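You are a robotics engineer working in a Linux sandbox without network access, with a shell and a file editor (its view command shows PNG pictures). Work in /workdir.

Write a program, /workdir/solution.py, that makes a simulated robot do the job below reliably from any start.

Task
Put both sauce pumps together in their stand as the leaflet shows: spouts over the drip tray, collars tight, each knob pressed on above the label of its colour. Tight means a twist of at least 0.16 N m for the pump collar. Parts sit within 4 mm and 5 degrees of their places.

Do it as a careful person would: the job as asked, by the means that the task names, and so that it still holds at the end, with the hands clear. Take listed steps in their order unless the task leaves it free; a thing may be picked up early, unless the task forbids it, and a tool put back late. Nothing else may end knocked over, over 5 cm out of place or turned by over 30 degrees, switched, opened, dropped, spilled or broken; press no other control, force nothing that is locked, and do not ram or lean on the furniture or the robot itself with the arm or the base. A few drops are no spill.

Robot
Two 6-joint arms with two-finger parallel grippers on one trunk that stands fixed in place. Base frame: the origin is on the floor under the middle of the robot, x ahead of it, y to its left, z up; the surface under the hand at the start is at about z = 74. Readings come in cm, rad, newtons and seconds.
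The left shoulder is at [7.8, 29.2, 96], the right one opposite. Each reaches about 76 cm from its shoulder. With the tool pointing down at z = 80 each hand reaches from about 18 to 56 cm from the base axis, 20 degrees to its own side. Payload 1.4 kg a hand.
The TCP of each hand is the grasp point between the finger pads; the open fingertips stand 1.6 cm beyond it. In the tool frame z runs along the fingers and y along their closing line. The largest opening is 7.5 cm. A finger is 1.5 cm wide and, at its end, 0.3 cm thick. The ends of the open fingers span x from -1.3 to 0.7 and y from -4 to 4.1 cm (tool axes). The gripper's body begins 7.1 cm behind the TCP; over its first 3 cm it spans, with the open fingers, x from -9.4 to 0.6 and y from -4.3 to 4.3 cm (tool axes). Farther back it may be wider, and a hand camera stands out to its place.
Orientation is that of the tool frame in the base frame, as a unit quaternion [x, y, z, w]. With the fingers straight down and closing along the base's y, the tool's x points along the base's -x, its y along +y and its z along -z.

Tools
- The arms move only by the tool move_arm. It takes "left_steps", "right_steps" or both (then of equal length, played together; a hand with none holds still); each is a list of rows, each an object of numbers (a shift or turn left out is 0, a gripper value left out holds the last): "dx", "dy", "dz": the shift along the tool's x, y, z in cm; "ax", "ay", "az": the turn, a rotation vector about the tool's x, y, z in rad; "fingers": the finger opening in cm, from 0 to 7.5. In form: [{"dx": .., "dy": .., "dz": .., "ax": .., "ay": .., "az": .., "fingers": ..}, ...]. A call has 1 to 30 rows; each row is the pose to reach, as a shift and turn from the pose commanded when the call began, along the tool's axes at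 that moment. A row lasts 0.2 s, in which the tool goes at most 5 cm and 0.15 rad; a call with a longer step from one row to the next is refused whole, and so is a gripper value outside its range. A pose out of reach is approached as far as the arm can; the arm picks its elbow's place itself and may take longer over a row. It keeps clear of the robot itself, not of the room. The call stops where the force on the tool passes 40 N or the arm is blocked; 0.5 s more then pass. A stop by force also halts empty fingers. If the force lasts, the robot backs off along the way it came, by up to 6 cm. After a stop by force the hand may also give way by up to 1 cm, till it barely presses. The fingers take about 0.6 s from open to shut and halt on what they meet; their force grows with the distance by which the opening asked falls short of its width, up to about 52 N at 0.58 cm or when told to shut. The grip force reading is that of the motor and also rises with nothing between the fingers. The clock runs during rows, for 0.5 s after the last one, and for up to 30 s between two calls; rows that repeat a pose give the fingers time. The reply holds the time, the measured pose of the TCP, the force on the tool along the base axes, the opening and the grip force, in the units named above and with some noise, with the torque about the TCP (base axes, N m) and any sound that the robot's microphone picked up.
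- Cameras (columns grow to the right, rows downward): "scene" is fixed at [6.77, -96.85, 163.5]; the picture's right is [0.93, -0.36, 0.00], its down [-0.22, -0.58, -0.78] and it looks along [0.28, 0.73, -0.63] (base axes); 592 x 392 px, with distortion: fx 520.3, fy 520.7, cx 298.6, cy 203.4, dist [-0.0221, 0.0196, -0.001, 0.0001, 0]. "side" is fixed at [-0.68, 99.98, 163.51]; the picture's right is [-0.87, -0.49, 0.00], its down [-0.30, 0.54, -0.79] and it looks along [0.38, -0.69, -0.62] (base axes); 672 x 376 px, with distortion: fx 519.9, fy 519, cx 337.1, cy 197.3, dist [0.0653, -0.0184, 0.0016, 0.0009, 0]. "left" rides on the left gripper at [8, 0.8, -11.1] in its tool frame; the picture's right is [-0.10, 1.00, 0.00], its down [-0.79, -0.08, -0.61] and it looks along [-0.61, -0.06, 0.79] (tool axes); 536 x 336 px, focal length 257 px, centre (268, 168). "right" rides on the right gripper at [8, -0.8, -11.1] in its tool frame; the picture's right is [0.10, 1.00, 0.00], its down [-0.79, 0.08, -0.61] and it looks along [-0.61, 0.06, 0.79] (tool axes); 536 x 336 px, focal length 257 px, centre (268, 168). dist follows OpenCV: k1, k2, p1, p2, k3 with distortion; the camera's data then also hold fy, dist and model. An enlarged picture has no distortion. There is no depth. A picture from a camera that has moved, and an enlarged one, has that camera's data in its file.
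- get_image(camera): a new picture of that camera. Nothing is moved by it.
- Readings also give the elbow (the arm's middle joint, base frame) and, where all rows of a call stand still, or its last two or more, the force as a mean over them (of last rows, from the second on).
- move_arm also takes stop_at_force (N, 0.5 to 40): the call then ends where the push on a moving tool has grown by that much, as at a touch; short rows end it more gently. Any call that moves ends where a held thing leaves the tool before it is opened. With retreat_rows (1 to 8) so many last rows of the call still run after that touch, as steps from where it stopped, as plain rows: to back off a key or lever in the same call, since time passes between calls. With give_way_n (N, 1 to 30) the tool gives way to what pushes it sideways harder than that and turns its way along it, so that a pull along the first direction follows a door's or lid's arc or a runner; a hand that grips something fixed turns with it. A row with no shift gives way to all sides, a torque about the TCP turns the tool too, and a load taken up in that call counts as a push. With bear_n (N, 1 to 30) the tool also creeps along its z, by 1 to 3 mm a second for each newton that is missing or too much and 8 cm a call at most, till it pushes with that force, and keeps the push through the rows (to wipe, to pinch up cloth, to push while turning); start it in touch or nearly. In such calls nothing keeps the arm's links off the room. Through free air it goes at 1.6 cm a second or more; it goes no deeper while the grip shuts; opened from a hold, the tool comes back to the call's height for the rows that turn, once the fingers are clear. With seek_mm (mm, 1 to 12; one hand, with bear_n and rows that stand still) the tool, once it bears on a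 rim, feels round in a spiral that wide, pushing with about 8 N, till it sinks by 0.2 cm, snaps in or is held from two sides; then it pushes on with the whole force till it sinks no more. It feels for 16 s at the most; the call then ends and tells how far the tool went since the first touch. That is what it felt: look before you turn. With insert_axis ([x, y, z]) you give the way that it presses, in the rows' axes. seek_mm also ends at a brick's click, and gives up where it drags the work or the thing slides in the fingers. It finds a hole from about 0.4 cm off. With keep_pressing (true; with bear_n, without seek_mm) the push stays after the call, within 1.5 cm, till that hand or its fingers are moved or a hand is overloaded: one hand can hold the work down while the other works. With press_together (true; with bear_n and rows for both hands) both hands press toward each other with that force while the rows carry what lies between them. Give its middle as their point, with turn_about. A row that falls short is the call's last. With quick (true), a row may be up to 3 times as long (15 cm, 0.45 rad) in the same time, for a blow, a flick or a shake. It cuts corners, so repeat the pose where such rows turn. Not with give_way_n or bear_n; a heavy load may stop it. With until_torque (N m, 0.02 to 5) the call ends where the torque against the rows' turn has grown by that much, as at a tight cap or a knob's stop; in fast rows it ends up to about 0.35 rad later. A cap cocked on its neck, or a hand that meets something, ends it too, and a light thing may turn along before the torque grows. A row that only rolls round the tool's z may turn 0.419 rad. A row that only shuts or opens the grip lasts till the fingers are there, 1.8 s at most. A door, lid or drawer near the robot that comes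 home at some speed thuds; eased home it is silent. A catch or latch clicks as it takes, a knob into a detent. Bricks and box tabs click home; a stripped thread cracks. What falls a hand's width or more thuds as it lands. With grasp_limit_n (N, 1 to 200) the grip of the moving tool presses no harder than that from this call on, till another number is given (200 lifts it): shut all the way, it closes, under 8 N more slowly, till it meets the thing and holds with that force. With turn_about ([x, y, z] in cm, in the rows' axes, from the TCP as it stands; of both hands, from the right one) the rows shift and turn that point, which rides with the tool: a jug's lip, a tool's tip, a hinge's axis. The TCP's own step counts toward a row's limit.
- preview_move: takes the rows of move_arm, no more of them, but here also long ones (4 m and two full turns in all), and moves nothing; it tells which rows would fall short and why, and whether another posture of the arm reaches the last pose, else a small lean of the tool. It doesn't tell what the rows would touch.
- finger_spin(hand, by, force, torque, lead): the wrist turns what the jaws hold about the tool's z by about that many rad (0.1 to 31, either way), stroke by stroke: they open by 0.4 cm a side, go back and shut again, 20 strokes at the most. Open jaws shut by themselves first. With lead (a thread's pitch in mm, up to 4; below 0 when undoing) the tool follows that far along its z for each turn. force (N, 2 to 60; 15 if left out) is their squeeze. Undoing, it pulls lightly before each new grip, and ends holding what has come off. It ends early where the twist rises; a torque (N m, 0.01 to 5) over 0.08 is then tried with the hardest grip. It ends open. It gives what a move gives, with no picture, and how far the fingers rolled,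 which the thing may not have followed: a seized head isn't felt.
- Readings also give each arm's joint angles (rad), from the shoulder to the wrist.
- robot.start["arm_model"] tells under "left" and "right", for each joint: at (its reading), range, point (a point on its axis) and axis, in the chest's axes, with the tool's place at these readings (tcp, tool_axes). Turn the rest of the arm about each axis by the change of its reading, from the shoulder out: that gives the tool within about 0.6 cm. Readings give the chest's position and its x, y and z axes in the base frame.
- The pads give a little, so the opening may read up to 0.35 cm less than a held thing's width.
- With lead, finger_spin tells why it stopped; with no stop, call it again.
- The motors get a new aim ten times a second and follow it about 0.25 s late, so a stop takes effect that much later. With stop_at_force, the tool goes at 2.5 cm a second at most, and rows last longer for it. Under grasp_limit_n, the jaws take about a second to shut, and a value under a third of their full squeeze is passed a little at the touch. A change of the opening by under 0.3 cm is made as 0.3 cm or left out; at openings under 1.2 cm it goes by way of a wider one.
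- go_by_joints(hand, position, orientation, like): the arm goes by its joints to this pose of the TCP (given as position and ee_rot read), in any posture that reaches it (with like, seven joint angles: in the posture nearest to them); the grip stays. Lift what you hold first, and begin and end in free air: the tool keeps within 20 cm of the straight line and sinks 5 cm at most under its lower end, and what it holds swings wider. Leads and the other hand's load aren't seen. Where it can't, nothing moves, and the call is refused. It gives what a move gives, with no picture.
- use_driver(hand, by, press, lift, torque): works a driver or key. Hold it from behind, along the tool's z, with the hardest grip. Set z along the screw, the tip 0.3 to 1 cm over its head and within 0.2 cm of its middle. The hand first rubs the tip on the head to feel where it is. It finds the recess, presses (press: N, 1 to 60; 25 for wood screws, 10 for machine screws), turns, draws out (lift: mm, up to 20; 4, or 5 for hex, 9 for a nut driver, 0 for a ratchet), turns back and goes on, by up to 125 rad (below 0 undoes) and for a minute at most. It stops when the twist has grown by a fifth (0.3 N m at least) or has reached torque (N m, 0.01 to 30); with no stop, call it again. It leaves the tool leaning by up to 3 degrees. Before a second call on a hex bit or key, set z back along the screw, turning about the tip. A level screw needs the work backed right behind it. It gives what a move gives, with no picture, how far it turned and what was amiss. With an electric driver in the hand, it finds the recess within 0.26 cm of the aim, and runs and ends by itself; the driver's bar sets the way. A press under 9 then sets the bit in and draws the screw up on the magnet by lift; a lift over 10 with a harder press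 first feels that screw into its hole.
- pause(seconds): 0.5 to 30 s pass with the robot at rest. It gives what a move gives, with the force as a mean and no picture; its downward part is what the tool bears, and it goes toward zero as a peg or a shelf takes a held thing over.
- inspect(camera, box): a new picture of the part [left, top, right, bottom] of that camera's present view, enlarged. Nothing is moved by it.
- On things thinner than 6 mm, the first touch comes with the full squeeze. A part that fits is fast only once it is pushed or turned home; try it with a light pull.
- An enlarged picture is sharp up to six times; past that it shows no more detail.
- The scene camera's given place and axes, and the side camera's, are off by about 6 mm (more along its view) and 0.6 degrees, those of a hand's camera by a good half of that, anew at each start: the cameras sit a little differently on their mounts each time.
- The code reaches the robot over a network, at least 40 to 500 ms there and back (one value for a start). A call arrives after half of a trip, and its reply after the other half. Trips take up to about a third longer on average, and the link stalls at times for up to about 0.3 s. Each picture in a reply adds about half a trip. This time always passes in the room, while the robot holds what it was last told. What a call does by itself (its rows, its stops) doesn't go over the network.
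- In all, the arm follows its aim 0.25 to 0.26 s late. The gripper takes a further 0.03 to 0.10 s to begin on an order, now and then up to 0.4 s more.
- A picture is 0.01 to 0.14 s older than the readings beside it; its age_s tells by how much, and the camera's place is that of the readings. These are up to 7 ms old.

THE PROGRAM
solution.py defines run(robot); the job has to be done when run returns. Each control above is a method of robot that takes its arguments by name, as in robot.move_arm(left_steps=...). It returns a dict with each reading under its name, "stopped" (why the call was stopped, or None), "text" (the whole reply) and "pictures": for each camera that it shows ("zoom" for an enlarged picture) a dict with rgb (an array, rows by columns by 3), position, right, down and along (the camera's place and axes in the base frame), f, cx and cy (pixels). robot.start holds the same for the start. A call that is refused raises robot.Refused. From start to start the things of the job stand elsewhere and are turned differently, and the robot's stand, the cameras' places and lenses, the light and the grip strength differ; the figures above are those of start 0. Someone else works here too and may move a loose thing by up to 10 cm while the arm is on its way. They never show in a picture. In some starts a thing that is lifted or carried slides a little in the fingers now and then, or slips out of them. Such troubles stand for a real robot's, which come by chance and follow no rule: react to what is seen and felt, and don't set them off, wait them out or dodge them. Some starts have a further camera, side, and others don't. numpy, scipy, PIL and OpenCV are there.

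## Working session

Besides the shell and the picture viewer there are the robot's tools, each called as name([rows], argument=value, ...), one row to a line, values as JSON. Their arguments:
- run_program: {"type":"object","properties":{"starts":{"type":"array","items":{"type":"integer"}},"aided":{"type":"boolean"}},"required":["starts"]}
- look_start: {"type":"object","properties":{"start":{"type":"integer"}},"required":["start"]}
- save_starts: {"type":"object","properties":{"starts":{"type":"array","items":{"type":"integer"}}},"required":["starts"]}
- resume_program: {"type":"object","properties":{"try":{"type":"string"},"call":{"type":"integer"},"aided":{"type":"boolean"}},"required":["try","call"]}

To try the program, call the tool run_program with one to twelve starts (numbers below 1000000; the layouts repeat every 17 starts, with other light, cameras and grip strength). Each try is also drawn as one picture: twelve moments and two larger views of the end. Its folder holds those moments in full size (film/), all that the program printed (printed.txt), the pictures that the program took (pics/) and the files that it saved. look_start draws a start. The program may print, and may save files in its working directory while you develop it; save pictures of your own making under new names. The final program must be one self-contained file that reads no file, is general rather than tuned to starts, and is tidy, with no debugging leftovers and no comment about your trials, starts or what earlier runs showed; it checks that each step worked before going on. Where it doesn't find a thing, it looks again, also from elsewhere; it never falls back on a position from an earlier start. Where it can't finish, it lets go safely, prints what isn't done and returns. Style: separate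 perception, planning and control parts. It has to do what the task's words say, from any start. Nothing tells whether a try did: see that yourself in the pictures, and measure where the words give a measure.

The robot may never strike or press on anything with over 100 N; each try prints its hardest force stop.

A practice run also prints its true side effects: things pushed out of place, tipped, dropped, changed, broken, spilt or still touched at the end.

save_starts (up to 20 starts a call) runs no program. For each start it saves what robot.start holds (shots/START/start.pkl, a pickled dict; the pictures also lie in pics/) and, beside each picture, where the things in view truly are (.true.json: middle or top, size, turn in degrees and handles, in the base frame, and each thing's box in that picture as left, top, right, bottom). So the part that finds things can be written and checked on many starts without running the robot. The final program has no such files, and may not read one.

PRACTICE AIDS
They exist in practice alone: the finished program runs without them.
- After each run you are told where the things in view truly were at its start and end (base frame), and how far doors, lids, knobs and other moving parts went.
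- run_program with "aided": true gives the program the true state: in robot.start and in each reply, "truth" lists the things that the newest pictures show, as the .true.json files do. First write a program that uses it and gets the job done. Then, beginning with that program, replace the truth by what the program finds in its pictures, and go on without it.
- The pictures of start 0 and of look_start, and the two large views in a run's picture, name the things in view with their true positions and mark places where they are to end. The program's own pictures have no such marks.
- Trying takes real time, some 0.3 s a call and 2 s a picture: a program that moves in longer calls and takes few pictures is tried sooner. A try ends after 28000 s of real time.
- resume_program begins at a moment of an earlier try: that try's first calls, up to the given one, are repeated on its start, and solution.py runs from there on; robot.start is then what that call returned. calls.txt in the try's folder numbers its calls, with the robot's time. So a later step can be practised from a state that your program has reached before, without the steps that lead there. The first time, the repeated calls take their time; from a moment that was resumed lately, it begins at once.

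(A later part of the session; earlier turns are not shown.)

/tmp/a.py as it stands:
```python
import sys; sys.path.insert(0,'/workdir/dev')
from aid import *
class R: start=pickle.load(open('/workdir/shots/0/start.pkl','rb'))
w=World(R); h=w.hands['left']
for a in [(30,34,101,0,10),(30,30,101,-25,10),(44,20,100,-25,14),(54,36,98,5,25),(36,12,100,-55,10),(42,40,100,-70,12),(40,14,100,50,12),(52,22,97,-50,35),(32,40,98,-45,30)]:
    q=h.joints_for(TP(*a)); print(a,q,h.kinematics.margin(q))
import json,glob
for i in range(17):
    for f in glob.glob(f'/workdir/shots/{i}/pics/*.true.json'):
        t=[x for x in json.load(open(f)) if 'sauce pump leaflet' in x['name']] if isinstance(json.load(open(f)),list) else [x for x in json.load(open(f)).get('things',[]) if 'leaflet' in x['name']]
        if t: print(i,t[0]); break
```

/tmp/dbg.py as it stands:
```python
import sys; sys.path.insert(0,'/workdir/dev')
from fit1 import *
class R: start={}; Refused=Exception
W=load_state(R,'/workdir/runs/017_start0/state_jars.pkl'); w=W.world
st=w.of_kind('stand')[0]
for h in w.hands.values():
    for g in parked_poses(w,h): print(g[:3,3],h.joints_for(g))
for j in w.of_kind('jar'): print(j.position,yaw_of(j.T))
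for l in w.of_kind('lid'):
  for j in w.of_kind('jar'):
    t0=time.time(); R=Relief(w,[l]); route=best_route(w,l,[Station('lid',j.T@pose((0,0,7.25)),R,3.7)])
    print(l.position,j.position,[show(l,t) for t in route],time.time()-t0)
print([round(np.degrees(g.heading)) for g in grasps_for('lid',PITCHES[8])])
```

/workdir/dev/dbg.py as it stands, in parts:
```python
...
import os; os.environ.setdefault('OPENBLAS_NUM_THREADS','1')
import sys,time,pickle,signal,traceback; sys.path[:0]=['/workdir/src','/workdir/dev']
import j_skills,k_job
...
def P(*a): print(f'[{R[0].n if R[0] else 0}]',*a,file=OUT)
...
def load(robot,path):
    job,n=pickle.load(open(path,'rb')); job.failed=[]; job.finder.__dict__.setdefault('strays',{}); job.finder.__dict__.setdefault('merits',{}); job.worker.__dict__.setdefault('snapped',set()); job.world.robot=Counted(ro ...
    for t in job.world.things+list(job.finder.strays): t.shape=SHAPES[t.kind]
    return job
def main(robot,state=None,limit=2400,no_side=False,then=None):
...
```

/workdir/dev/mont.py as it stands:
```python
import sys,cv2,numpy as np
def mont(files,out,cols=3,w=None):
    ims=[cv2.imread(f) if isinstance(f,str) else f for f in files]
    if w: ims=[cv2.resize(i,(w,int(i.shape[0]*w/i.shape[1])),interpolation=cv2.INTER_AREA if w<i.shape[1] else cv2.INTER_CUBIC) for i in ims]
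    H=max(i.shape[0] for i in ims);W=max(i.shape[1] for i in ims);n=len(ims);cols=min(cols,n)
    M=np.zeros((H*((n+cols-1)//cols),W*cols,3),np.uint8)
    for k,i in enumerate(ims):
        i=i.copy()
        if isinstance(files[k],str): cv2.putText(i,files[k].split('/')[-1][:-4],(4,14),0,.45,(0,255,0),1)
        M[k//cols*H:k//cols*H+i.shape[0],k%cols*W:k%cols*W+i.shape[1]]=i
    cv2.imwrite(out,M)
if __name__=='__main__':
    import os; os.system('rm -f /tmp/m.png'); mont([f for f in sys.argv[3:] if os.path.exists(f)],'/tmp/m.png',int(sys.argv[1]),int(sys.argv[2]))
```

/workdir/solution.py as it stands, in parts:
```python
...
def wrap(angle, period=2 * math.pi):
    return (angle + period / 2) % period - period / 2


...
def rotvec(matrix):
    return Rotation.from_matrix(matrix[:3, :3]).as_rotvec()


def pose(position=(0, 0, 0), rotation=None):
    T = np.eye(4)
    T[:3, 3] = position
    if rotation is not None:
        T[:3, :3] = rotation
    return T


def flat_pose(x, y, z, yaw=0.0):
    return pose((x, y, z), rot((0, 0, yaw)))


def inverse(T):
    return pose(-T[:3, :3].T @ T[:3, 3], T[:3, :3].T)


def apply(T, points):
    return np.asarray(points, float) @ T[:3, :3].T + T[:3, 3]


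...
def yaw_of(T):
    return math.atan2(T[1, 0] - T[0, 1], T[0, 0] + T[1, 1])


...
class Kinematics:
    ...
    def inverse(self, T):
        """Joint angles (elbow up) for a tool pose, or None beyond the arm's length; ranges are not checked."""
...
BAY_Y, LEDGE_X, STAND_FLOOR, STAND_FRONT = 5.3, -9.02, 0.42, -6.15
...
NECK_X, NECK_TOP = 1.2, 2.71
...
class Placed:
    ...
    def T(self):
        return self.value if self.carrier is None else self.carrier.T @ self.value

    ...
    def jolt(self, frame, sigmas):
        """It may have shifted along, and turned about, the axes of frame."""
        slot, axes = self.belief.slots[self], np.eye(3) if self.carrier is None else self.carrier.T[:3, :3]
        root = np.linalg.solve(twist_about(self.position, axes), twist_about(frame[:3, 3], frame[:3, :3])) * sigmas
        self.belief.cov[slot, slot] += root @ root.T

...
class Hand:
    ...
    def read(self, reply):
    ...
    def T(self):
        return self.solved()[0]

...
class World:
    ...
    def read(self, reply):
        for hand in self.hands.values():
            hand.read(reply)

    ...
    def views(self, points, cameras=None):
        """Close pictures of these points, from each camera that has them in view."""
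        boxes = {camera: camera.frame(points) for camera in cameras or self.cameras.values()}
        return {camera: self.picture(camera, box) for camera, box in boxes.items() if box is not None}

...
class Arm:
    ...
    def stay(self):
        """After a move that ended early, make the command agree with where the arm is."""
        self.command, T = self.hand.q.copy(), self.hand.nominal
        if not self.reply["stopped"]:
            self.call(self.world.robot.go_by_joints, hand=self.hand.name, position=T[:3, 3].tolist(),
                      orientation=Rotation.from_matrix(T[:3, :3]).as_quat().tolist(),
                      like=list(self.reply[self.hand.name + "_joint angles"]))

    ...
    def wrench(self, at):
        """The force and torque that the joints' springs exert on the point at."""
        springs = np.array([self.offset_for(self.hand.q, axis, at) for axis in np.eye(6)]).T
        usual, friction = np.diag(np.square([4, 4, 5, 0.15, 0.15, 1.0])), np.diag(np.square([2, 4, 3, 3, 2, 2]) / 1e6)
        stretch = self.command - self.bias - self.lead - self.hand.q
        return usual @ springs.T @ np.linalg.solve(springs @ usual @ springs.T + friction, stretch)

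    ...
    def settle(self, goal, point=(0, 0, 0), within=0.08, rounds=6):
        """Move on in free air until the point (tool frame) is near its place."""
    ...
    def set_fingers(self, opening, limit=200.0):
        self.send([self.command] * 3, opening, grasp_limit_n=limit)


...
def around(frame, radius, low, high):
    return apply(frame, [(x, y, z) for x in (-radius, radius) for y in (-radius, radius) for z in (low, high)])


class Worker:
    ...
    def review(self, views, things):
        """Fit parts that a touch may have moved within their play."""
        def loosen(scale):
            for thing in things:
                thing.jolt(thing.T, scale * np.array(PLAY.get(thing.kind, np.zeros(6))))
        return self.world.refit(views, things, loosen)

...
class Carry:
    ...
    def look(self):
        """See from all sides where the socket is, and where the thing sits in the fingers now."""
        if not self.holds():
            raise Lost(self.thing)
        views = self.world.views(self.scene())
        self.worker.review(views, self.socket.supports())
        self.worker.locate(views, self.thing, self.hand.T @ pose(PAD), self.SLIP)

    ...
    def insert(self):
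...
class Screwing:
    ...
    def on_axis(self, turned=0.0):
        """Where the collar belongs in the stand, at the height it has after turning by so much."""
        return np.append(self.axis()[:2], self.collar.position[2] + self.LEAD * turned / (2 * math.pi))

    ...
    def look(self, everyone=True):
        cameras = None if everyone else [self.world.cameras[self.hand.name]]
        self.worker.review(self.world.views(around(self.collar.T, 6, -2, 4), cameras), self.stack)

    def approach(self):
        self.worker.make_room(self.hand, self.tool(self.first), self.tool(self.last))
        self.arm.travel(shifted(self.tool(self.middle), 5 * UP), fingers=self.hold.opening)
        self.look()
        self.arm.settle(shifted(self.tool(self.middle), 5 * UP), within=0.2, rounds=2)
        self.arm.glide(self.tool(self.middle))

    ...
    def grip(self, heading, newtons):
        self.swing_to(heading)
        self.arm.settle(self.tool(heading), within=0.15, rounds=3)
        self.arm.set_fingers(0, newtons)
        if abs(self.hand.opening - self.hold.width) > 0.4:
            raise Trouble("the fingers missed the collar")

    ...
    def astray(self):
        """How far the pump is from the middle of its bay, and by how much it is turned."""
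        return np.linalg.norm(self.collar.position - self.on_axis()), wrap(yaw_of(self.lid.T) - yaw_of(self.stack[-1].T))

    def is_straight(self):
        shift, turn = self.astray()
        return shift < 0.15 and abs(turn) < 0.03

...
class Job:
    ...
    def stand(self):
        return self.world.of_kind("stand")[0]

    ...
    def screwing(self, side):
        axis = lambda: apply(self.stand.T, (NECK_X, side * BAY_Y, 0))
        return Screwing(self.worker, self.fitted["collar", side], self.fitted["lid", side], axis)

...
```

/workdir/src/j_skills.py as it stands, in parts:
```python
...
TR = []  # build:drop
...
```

```bash
cd /workdir; wc -l runs/059_start191/calls.txt; sed -n '1470,1560p' runs/059_start191/calls.txt | cut -c1-110; cat src/c_parts.py
```

```text
1596 runs/059_start191/calls.txt
1470 3028.1 s inspect
1471 3028.6 s inspect
1472 3029.2 s inspect
1473 3032.6 s move_arm
1474 3033.0 s inspect
1475 3033.5 s inspect
1476 3034.1 s inspect
1477 3034.6 s inspect
1478 3038.1 s move_arm
1479 3039.7 s move_arm
1480 3040.0 s inspect
1481 3040.6 s inspect
1482 3041.1 s inspect
1483 3041.6 s inspect
1484 3045.1 s move_arm
1485 3045.4 s inspect
1486 3046.0 s inspect
1487 3046.5 s inspect
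1488 3047.1 s inspect
1489 3050.5 s move_arm
1490 3052.2 s move_arm
1491 3052.5 s inspect
1492 3053.0 s inspect
1493 3053.6 s inspect
1494 3054.1 s inspect
1495 3057.6 s move_arm
1496 3060.3 s move_arm
1497 3063.0 s move_arm
1498 3063.3 s inspect
1499 3063.8 s inspect
1500 3064.4 s inspect
1501 3064.9 s inspect
1502 3068.5 s move_arm
1503 3071.1 s move_arm
1504 3073.8 s move_arm
1505 3076.5 s move_arm
1506 3078.1 s move_arm
1507 3078.5 s inspect
1508 3079.0 s inspect
1509 3079.6 s inspect
1510 3080.1 s inspect
1511 3085.4 s move_arm
1512 3085.8 s inspect
1513 3086.3 s inspect
1514 3086.8 s inspect
1515 3087.4 s inspect
1516 3093.5 s move_arm
1517 3093.8 s inspect
1518 3094.4 s inspect
1519 3094.9 s inspect
1520 3095.5 s inspect
1521 3101.5 s move_arm
1522 3101.8 s inspect
1523 3102.4 s inspect
1524 3102.9 s inspect
1525 3103.4 s inspect
1526 3106.5 s move_arm
1527 3109.2 s move_arm
1528 3114.2 s move_arm
1529 3117.1 s move_arm
1530 3119.8 s move_arm
1531 3122.5 s move_arm
1532 3125.2 s move_arm
1533 3125.6 s inspect
1534 3126.1 s inspect
1535 3126.6 s inspect
1536 3127.2 s inspect
1537 3130.5 s move_arm
1538 3133.1 s move_arm
1539 3135.8 s move_arm
1540 3138.4 s move_arm
1541 3140.1 s move_arm
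1542 3140.5 s inspect
1543 3141.0 s inspect
1544 3141.6 s inspect
1545 3142.1 s inspect
1546 3145.2 s move_arm
1547 3145.5 s inspect
1548 3146.1 s inspect
1549 3146.6 s inspect
1550 3147.1 s inspect
1551 3150.4 s move_arm
1552 3153.1 s move_arm
1553 3155.7 s move_arm
1554 3158.4 s move_arm
1555 3160.0 s move_arm
1556 3160.4 s inspect
1557 3160.9 s inspect
1558 3161.4 s inspect
1559 3162.0 s inspect
1560 3165.3 s move_arm
from b_shapes import *  # build:drop

# ---------------------------------------------------------------- the pump set and the hand, as models

TABLE = 74.0
PLATFORM_FRONT, PLATFORM_TOP = 16.2, 85.5
BAY_Y, LEDGE_X, STAND_FLOOR, STAND_FRONT = 5.3, -9.02, 0.42, -6.15
STAND_PLAN = rect(-12.32, 6.15, -10.43, 10.43)
NECK_X, NECK_TOP = 1.2, 2.71
LABEL_Z, RIB_GAP = (3.0, 5.18), 2.5
RACK_HOLES, RACK_FLOOR = (-8.25, -2.75, 2.75, 8.25), 0.4


def polyline(*points):
    points = np.array(points, float)
    return [straight_line(a, b) for a, b in zip(points, points[1:])]


def stand_shape():
    x, y, top, rim, low, high = -STAND_FRONT, 10.43, 5.58, 1.16, *LABEL_Z
    marks = section_lines(centred(2 * x, 2 * y), top)
    marks += polyline((-x, y, rim), (-12.32, y, rim), (-12.32, -y, rim), (-x, -y, rim))
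    marks += polyline((-x, 9.75, rim), (-11.88, 9.75, rim), (-11.88, -9.75, rim), (-x, -9.75, rim))
    marks += polyline((-x, -9.75, STAND_FLOOR), (-x, 9.75, STAND_FLOOR))
    solids = [Solid(rect(-12.32, x, -y, y), 0, STAND_FLOOR, lines=""),
              Solid(rect(-12.32, -x, -y, y), STAND_FLOOR, rim, hole=rect(-11.88, -x, -9.75, 9.75), lines="")]
    for side in (1, -1):
        near, far = side * (BAY_Y - 4), side * (BAY_Y + 4)
        marks += polyline(*[(-x - 0.02, *p) for p in ((near, low), (far, low), (far, high), (near, high), (near, low))])
        marks += polyline((-x, side * y, rim), (-x, side * y, top)) + polyline((x, side * y, rim), (x, side * y, top))
        bay = rect(-5.67, 5.67, side * BAY_Y - 4.67, side * BAY_Y + 4.67)
        solids.append(Solid(rect(-x, x, *sorted((0, side * y))), STAND_FLOOR, top, hole=bay, lines="T"))
    return Shape(solids, marks)


def lid_shape():
    spout = [(-3.4, 0, 1.09), (-3.4, 0, 4.1), (-4.2, 0, 4.78), (-7.9, 0, 5.05), (-8.77, 0, 4.1), (-8.89, 0, 3.31)]
    return Shape([Solid(centred(11.38, 9.38), 0.73, 1.09, hole=disc(1.35, NECK_X), lines="bt"),
                  Solid(centred(10.2, 8.2), 0, 0.73, hole=centred(9.6, 7.6), lines=""),
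                  Solid(disc(1.77, NECK_X), 1.09, NECK_TOP, hole=disc(1.35, NECK_X), lines="btsT")]
                 + [rod(a, b, 0.49, "" if k % 2 else "s") for k, (a, b) in enumerate(zip(spout, spout[1:]))])


def tray_shape():
    ribs = [Solid(rect(-2.38, 2.38, RIB_GAP * k - 0.19, RIB_GAP * k + 0.19), 0.2, 1.48, lines="t") for k in range(-3, 4)]
    return Shape([Solid(centred(5.24, 18.92, 0.6), 0.2, 1.78, hole=centred(4.76, 18.44, 0.35), lines="btsT"),
                  Solid(centred(4.9, 18.6, 0.6), 0, 0.2, lines="")] + ribs,
                 period=math.pi, alike=[(0, RIB_GAP * k, 0) for k in range(-4, 5) if k])


def rack_shape():
    cells = [Solid(rect(-2.39, 2.39, y - 2.75, y + 2.75), 0, 3.39, hole=disc(1.41 if k % 2 else 1.07, 0, y), lines="T")
             for k, y in enumerate(RACK_HOLES)]
    return Shape(cells, Solid(centred(4.78, 22), 0, 3.39).creases())


SHAPES = {
    "stand": stand_shape(),
    "rack": rack_shape(),
    "tray": tray_shape(),
    "lid": lid_shape(),
    "jar": Shape([Solid(centred(10.48, 8.52, 0.55), 0.2, 7.98, centred(11, 9, 0.76), centred(10.44, 8.44, 0.55), "btsT"),
                  Solid(centred(10.2, 8.2, 0.55), 0, 0.3, lines="")], period=math.pi),
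    "barrel": Shape([Solid(disc(1.0), 0, 0.4, disc(1.3), lines=""),
                     Solid(disc(1.3), 0.4, 8.78, hole=disc(0.97), lines="bs"),
                     Solid(disc(1.69), 8.78, 9.94, hole=disc(0.97), lines="bsT"),
                     Solid(disc(1.69), 9.94, 10.13, disc(1.61), disc(1.19), "tT")], period=0),
    "plunger": Shape([Solid(disc(0.94), 0, 3.41),
                      Solid(disc(0.51), 3.41, 13.28, lines="ts"),
                      Solid(disc(0.51), 13.28, 13.4, disc(0.38), lines="")], period=0),
    "collar": Shape([Solid(disc(2.3), 0.05, 2.33, hole=disc(1.85), lines="bs"),
                     Solid(disc(2.3), 2.33, 2.77, disc(2.1), disc(0.58), "btT")], period=0),
    "knob": Shape([Solid(disc(1.11), 0, 1.6, lines="bs"),
                   Solid(disc(1.9), 1.6, 2.61),
                   Solid(disc(1.9), 2.61, 3.01, disc(1.5), lines="ts")], period=0),
}


def on_side(low, high, middle):
    """The pose of a round thing that lies on two of its rims, each given by radius and height."""
    tilt = math.atan2(high[1] - low[1], high[0] - low[0])
    return pose((-middle * math.sin(tilt), 0, low[0] * math.sin(tilt) - low[1] * math.cos(tilt)), rot((0, tilt, 0)))


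def on_head(height):
    return pose(height * UP, rot((0, math.pi, 0)))


FALLEN = {"barrel": [on_side((1.3, 0.4), (1.69, 8.78), 5.0)],
          "plunger": [on_side((0.94, 3.41), (0.51, 13.28), 6.7)],
          "collar": [on_side((2.3, 0), (2.3, 2.33), 1.4), on_head(2.77)],
          "knob": [on_side((1.11, 0), (1.9, 1.6), 2.0), on_side((1.9, 1.6), (1.9, 2.61), 2.0), on_head(3.01)]}


def finger_solids(opening, grown=0.0):
    solids = []
    for side in (1, -1):
        across = lambda inner, outer: sorted((side * (opening / 2 + inner - grown), side * (opening / 2 + outer + grown)))
        tip, knee, root = rect(-0.9, 0.45, *across(0, 0.21)), rect(-3.07, 0.6, *across(0, 0.63)), rect(-6, 0.6, *across(0.25, 2.3))
        for section in (tip, knee, root):
            section[2] += grown
        solids += [Solid(knee, -1.43, 1.6 + grown, tip, lines=""), Solid(root, -5.3, -1.43, knee, lines=""),
                   Solid(rect(-9.4, 0.6 + grown, *across(0.25, 2.4)), -7.2, -5.3, root, lines="")]
    return solids


@functools.lru_cache(maxsize=None)
def fingertips():
    return Shape(finger_solids(0.0)[::3])


def finger_edges(opening):
    """The fingers' silhouette as their own camera sees it when they are wide open."""
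    marks = []
    for side in (1, -1):
        at = lambda x, y, z: (x, side * (opening / 2 + y), z)
        marks += polyline(at(0.45, 0.21, 1.5), at(0.6, 0.626, -1.435), at(0.6, 2.063, -4.77))
        marks += polyline(at(0.4, 0, 1.6), at(-0.906, 0, 1.6), at(-3.07, 0, -1.435), at(-5.9, 0.236, -4.77))
    return Shape([PALM], marks)


PALM = Solid(rect(-9.4, 0.7, -4.8, 4.8), -10.5, -7.0, lines="")
MOTOR = Solid(disc(3.8, -4.4), -19.5, -10.5, lines="")
LENS = np.array([8.0, 0.0, -11.1])


def hand_shape(opening, side, grown=0.0):
    """Fingers, body and camera in the tool frame; side is 1 for the left hand and -1 for the right."""
    lens = LENS + [0, 0.8 * side, 0]
    camera = [rod(lens + [1.4, 0, -1.8], lens + [-0.2, 0, 0.3], 1.5, ""), rod((-1, 0, -12.3), lens + [0, 0, -1], 0.6, "")]
    return Shape(finger_solids(opening, grown) + [PALM, MOTOR] + ([] if grown else camera))
```

```bash
cd /workdir; ls runs/060_start191/*.pkl; python3 - <<'E'
import json,glob
f=sorted(glob.glob('/workdir/shots/*/pics/*scene*.true.json')+glob.glob('/workdir/shots/*/*scene*.true.json'))[0]
d=json.load(open(f)); print(f); print([x for x in (d if isinstance(d,list) else d.get('things',d))][:3])
E
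cat > dev/stub_str.py <<'E'
import sys; sys.path.insert(0,'/workdir/dev')
from dbg import *
import dbg
def tell(job,side,what):
    s=job.stand; T=R[0].truth or []
    pick=lambda n,p:min([x for x in T if x['name'].endswith(n)],key=lambda x:np.linalg.norm(np.subtract(x['centre'],p)),default=None)
    out=[]
    for k in('jar','lid','collar'):
        t=job.fitted[k,side]; x=pick(k,t.position)
        b=(inverse(s.T)@t.T)
        out.append(f"{k} B {b[:2,3]-[NECK_X*(k=='collar'),side*BAY_Y]} {np.degrees(wrap(2*yaw_of(b))/2):.1f} T {x and x['centre']} {x and x.get('turn')} {x and x.get('tilt')}")
    P('TELL',what,' | '.join(out))
def setup(job):
    w=job.world; r=w.robot; w.read(r.start)
    for a in job.worker.arms.values(): a.reply=dict(r.start,stopped=None); a.stay()
    for side in(1,-1):
        parts=[job.fitted[k,side] for k in job.KINDS]
        parts[0].jolt(parts[0].T,[.3,.3,0,0,0,.04]); parts[1].jolt(parts[1].T,[.15,.15,0,0,0,.04])
        for _ in range(2): job.worker.review(w.views(around(job.stand.T,9,3,17)),parts+[job.stand])
        tell(job,side,'start')
def exp(job):
    setup(job); side=-1
    s=job.screwing(side); s.approach(); tell(job,side,'approached')
    for _ in range(3):
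        s.is_straight()
        s.grip(s.middle,s.LIGHT_GRIP); s.look(); tell(job,side,'gripped')
        before,at=s.hand.T,s.collar.position
        goal=flat_pose(*s.on_axis(),-s.astray()[1])@pose(-at)@before
        s.arm.settle(goal,apply(inverse(before),at),0.07,4)
        moved=s.hand.T@inverse(before); P('moved',apply(moved,at)-at,np.degrees(rotvec(moved)),TR,s.arm.wrench(at),s.arm.bias*1000)
        s.look(); tell(job,side,'moved')
        s.arm.set_fingers(s.hold.opening)
        s.lid.jolt(s.collar.T,[0.1,0.1,0,0,0,0.025]); s.look(); tell(job,side,'opened')
def run(robot):
    main(robot,state=sorted(__import__('glob').glob('/workdir/runs/060_start191/state_*knob*.pkl'))[-1],then=exp,limit=900)
E
cp dev/stub_str.py solution.py
```

```text
runs/060_start191/poor_0231_1.pkl
runs/060_start191/poor_0533_2.pkl
runs/060_start191/poor_0540_3.pkl
runs/060_start191/poor_0549_4.pkl
runs/060_start191/poor_0556_5.pkl
runs/060_start191/poor_0563_6.pkl
runs/060_start191/state_0039_explored.pkl
runs/060_start191/state_0076_tray0.pkl
runs/060_start191/state_0118_jar1.pkl
runs/060_start191/state_0163_jar-1.pkl
runs/060_start191/state_0231_lid-1.pkl
runs/060_start191/state_0268_lid1.pkl
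runs/060_start191/state_0309_barrel-1.pkl
runs/060_start191/state_0388_barrel1.pkl
runs/060_start191/state_0432_plunger-1.pkl
runs/060_start191/state_0475_plunger1.pkl
runs/060_start191/state_0517_placed1.pkl
runs/060_start191/state_0705_collar1.pkl
runs/060_start191/state_0743_placed-1.pkl
runs/060_start191/state_0921_collar-1.pkl
runs/060_start191/state_1001_knob1.pkl
runs/060_start191/state_1049_knob-1.pkl
/workdir/shots/0/pics/000_scene.true.json
[{'name': 'sauce jar', 'centre': [51.1, 17.2, 78.0], 'size': [9.0, 11.0, 8.0], 'yaw': -96.0, 'tilt': 0, 'foot_top_z': [74.0, 82.0], 'box': [285, 140, 323, 184]}, {'name': 'pump lid', 'centre': [58.8, 34.0, 76.8], 'size': [9.4, 15.1, 5.7], 'yaw': -5.0, 'tilt': 0, 'foot_top_z': [74.0, 79.7], 'box': [300, 123, 321, 143]}, {'name': 'pump barrel', 'centre': [38.3, 44.0, 79.0], 'size': [3.4, 3.2, 10.1], 'yaw': -165.0, 'tilt': 0, 'foot_top_z': [74.0, 84.1], 'box': [224, 106, 237, 135]}]
```

```bash
cd /workdir; sed -i "s/x.get('turn')/x.get('yaw')/" dev/stub_str.py; cp dev/stub_str.py solution.py
```

```text
(no output)
```

resume_program(try="059_start191", call=1520, aided=true)

```text
start 191: the program ran to its end; ended at 3168 s after 71 calls; force stops 0; side effects: none; picture: runs/061_start191/film.png
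truly, at the start (base frame, cm): sauce jar middle [65.5, 18.2, 78.0], turned -6.0 degrees; pump lid middle [63.8, 33.2, 76.8], turned -81.0 degrees; pump barrel middle [44.8, 51.2, 79.0], turned -70.0 degrees; pump plunger middle [45.5, 31.2, 81.1], turned -90.0 degrees; sauce jar middle [61.1, -15.4, 78.0], turned 97.0 degrees; pump lid middle [75.8, -24.8, 76.8], turned -17.0 degrees; pump barrel middle [37.4, 21.6, 79.0], turned -131.0 degrees; pump plunger middle [45.5, 20.2, 81.1], turned -90.0 degrees; drip tray middle [43.0, 0.5, 74.9], turned 96.0 degrees; pump collar middle [36.9, -18.2, 75.4], turned 72.0 degrees; red pump knob middle [55.7, -25.5, 75.5], turned -54.0 degrees; pump collar middle [47.8, -25.3, 75.4], turned -8.0 degrees; yellow pump knob middle [36.1, -25.5, 75.5], turned 85.0 degrees; pizza box right lid wing middle [40.9, 69.7, 74.1], turned to 0.0 degrees (shut 90.0, open 0.0); herb dip pot middle [54.5, 47.5, 75.1], turned -80.0 degrees; pizza box lid flap middle [51.5, 58.9, 74.1], turned to 0.0 degrees (shut 90.0, open 0.0)
truly, at the end (base frame, cm): sauce jar middle [61.3, 6.9, 78.4], turned -91.0 degrees; pump lid middle [59.5, 6.8, 84.5], turned -90.0 degrees; pump barrel middle [62.5, 6.9, 80.6], turned -127.0 degrees; pump plunger middle [62.6, 6.8, 82.9], turned -111.0 degrees; sauce jar middle [61.6, -4.0, 78.4], turned 90.0 degrees; pump lid middle [59.6, -3.7, 84.5], turned -91.0 degrees; pump barrel middle [62.7, -3.8, 80.6], turned 180.0 degrees; pump plunger middle [62.8, -3.8, 82.9], turned -127.0 degrees; drip tray middle [52.5, 1.6, 75.3], turned 90.0 degrees; pump collar middle [62.5, 6.8, 84.8], turned 112.0 degrees; red pump knob middle [62.6, 6.8, 89.9], turned 5.0 degrees; pump collar middle [62.7, -3.8, 84.8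], turned -6.0 degrees; yellow pump knob middle [62.8, -3.8, 89.9], turned 47.0 degrees; sauce pump leaflet middle [84.8, 14.3, 87.3], turned -92.0 degrees; herb dip pot middle [54.5, 47.5, 75.1], turned -80.0 degrees; pizza box lid flap middle [51.5, 58.9, 74.1], turned to 0.0 degrees (shut 90.0, open 0.0)
truly, parts that move: pizza box right lid wing turns from 90 (shut) to 0 (open) degrees: 0 at the start, 0 to 0 on the way, 0 at the end; pizza box lid flap turns from 90 (shut) to 0 (open) degrees: 0 at the start, 0 to 0 on the way, 0 at the end
DONE 1120 1542 5
```

```bash
cd /workdir; grep -v "   v[0-9]" runs/061_start191/log.txt | cut -c1-330
```

```text
[1059] TELL start jar B [-0.05 -0.  ] -1.1 T [61.3, 6.9, 78.4] -91.0 0 | lid B [-0.16  0.01] 0.0 T [59.5, 6.8, 84.5] -90.0 0 | collar B [-0.16  0.01] 39.2 T [62.5, 6.8, 84.8] 112.0 0
[1067] TELL start jar B [ 0.26 -0.35] -2.0 T [61.7, -4.0, 78.4] 90.0 0 | lid B [ 0.37 -0.4 ] -0.6 T [60.0, -4.2, 84.5] -90.0 0 | collar B [ 0.38 -0.41] 0.5 T [63.1, -4.2, 84.8] -6.0 0
[1067]    sweep right [ 54.  30. -20.]
[1067]    way empty (4, 2.7) 1 4 z 96 99 90
[1075] TELL approached jar B [ 0.24 -0.35] -1.8 T [61.7, -4.0, 78.4] 90.0 0 | lid B [ 0.37 -0.4 ] -0.6 T [60.0, -4.2, 84.5] -90.0 0 | collar B [ 0.37 -0.4 ] 0.5 T [63.1, -4.2, 84.8] -6.0 0
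[1075]    astray 0.56 -0.6 [ 0.39 -0.4   0.  ]
[1081] TELL gripped jar B [ 0.22 -0.24] -1.8 T [61.7, -4.0, 78.4] 90.0 0 | lid B [ 0.35 -0.25] -0.2 T [60.0, -4.0, 84.5] -90.0 0 | collar B [ 0.36 -0.24] 0.8 T [63.1, -4.0, 84.8] -6.0 0
[1083] moved [-0.36  0.27  0.1 ] [ 0.17  0.02 -0.  ] [4.5, 1.9, 0.5] [ 0.14 -0.06 -0.2   0.   -0.04  0.04] [ 1.79  0.33 -4.93  6.94 -4.52  1.31]
[1087] TELL moved jar B [ 0.02 -0.1 ] -2.0 T [61.7, -4.0, 78.4] 90.0 0 | lid B [ 0.02 -0.11] -0.7 T [59.6, -3.9, 84.5] -91.0 0 | collar B [ 0.02 -0.11] 0.4 T [62.7, -3.9, 84.8] -6.0 0
[1092] TELL opened jar B [ 0.03 -0.07] -1.6 T [61.7, -4.0, 78.4] 90.0 0 | lid B [ 0.02 -0.11] -0.6 T [59.6, -3.9, 84.5] -91.0 0 | collar B [ 0.02 -0.12] 0.5 T [62.7, -3.9, 84.8] -6.0 0
[1092]    astray 0.13 -0.6 [ 0.03 -0.13  0.  ]
[1097] TELL gripped jar B [0.01 0.01] -1.6 T [61.7, -4.0, 78.4] 90.0 0 | lid B [-0.01  0.01] -0.7 T [59.6, -3.8, 84.5] -91.0 0 | collar B [-0.01  0.  ] 0.4 T [62.7, -3.8, 84.8] -6.0 0
[1097] moved [ 0. -0. -0.] [0. 0. 0.] [0.6] [ 0.51 -0.14 -0.32  0.02 -0.04  0.03] [ 1.79  0.33 -4.93  6.94 -4.52  1.31]
[1101] TELL moved jar B [0.01 0.02] -1.5 T [61.7, -4.0, 78.4] 90.0 0 | lid B [-0.01  0.02] -0.7 T [59.6, -3.8, 84.5] -91.0 0 | collar B [-0.01  0.01] 0.5 T [62.7, -3.8, 84.8] -6.0 0
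[1106] TELL opened jar B [0.02 0.01] -1.6 T [61.7, -4.0, 78.4] 90.0 0 | lid B [-0.01  0.02] -0.7 T [59.6, -3.8, 84.5] -91.0 0 | collar B [-0.01  0.01] 0.5 T [62.7, -3.8, 84.8] -6.0 0
[1106]    astray 0.01 -0.7 [0.01 0.01 0.  ]
[1111] TELL gripped jar B [0.02 0.03] -1.6 T [61.6, -4.0, 78.4] 90.0 0 | lid B [-0.02  0.05] -0.6 T [59.6, -3.7, 84.5] -91.0 0 | collar B [-0.01  0.04] 0.5 T [62.7, -3.8, 84.8] -6.0 0
[1111] moved [-0.  0. -0.] [0. 0. 0.] [0.5] [ 0.62 -0.12 -0.36  0.01 -0.05  0.05] [ 1.79  0.33 -4.93  6.94 -4.52  1.31]
[1115] TELL moved jar B [0.03 0.02] -1.6 T [61.6, -4.0, 78.4] 90.0 0 | lid B [-0.02  0.05] -0.6 T [59.6, -3.7, 84.5] -91.0 0 | collar B [-0.01  0.04] 0.5 T [62.7, -3.8, 84.8] -6.0 0
[1120] TELL opened jar B [0.04 0.02] -1.6 T [61.6, -4.0, 78.4] 90.0 0 | lid B [-0.02  0.04] -0.5 T [59.6, -3.7, 84.5] -91.0 0 | collar B [-0.01  0.03] 0.6 T [62.7, -3.8, 84.8] -6.0 0
```

```bash
cd /workdir; cat dev/callpics.py | head -30; ls runs/059_start191/pics | tail -8; cat /tmp/an/a.py | head -60
```

```text
import sys,glob,subprocess
d=sys.argv[1]; calls=[int(l.split()[0]) for l in open(d+'/calls.txt') if 'inspect' in l]
files=sorted(glob.glob(d+'/pics/*_zoom.png'),key=lambda p:int(p.split('/')[-1].split('_')[0])); m=dict(zip(calls,files))
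want=[c for a in sys.argv[4:] for c in (range(int(a.split('-')[0]),int(a.split('-')[-1])+1)) if c in m]
print(len(calls),len(files),want); subprocess.run(['python3','/workdir/dev/mont.py',sys.argv[2],sys.argv[3]]+[m[c] for c in want])
994_zoom.json
994_zoom.png
995_zoom.json
995_zoom.png
996_zoom.json
996_zoom.png
997_zoom.json
997_zoom.png
import sys,glob,json; sys.path.insert(0,'/workdir/dev')
from dbg import *
World.note=lambda *a:None
class Rb: start={}; Refused=Exception
job=load(Rb(),'/workdir/runs/060_start191/state_1049_knob-1.pkl'); w=job.world
d='/workdir/runs/059_start191'
calls=[int(l.split()[0]) for l in open(d+'/calls.txt') if 'inspect' in l]
files=sorted(glob.glob(d+'/pics/*_zoom.png'),key=lambda p:int(p.split('/')[-1].split('_')[0])); m=dict(zip(calls,files))
def pic(c):
    data=json.load(open(m[c][:-3]+'json')); data['rgb']=cv2.imread(m[c])[...,::-1].copy(); return Picture(data)
saved=w.belief.save()
firsts=[c for c in calls if c>int(sys.argv[1]) and c-1 not in m and all(c+k in m for k in range(4)) and c+4 not in m]
for c in firsts:
    w.belief.restore(saved)
    views={w.cameras['scene']:pic(c),w.cameras['side']:pic(c+3)}
    parts=[job.fitted[k,s] for s in (1,-1) for k in ('jar','lid','collar')]
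    for p in parts: p.jolt(p.T,4*np.array(PLAY[p.kind])*(p.kind!='collar'))
    sup=w.fit(views,parts+[job.stand],20)
    out=[]
    for s in (1,-1):
        lid=job.fitted['lid',s]; o=inverse(job.stand.T)@lid.T
        out+=[apply(o,(NECK_X,0,0))-[NECK_X,s*BAY_Y,7.7],'%5.1f'%np.degrees(yaw_of(o)),'t%.1f'%np.degrees(tilt_of(o)),'s%.2f'%sup.get(lid,0)]
    print(c,*out)
```

```bash
cd /workdir; cat > /tmp/an/b.py <<'E'
import sys,glob,json,numpy as np
np.set_printoptions(precision=2,suppress=True,linewidth=200)
d='/workdir/runs/059_start191'
calls=[int(l.split()[0]) for l in open(d+'/calls.txt') if 'inspect' in l]
files=sorted(glob.glob(d+'/pics/*_zoom.png'),key=lambda p:int(p.split('/')[-1].split('_')[0])); m=dict(zip(calls,files))
for c in calls:
    if not(1225<c<1310 or c>1515): continue
    j=json.load(open(m[c][:-3]+'json')); p=np.array(j['position'])
    if p[1]<10 and p[1]>-40 and p[2]<130:
        r,dn,a=[np.array(j[k]) for k in('right','down','along')]
        R=np.array([r,dn,a]).T@np.array([[.1,1,0],[-.79,.08,-.61],[-.61,.06,.79]])
        tcp=p-R@np.array([8,-.8,-11.1])
        print(c,tcp,round(np.degrees(np.arctan2(-R[0,1],R[1,1])),1))
E
python3 /tmp/an/b.py
```

```text
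1226 [63.04 -4.07 85.39] -1.4
1240 [62.9  -4.23 84.74] 21.7
1248 [63.   -4.3  84.93] 16.7
1257 [62.9  -4.26 84.87] 18.2
1262 [62.82 -4.38 84.77] 18.1
1271 [62.76 -4.35 84.75] 18.2
1279 [62.89 -4.44 84.88] 16.9
1288 [62.82 -4.28 84.91] 16.5
1293 [62.89 -4.37 84.91] 16.5
1302 [62.84 -4.32 84.89] 16.5
1307 [62.86 -4.72 90.32] 16.2
1523 [63.31 -4.6  90.83] 1.8
1534 [63.18 -4.33 84.98] 1.8
1543 [62.99 -4.24 84.91] 1.8
1548 [62.74 -4.28 84.73] 1.9
1557 [62.59 -4.26 84.63] 1.6
1565 [62.89 -4.44 84.84] 1.9
1574 [62.83 -4.31 84.82] 1.4
1579 [62.86 -4.32 84.83] 1.4
1588 [62.81 -4.28 84.75] 1.5
1593 [62.88 -4.73 90.07] 1.0
```

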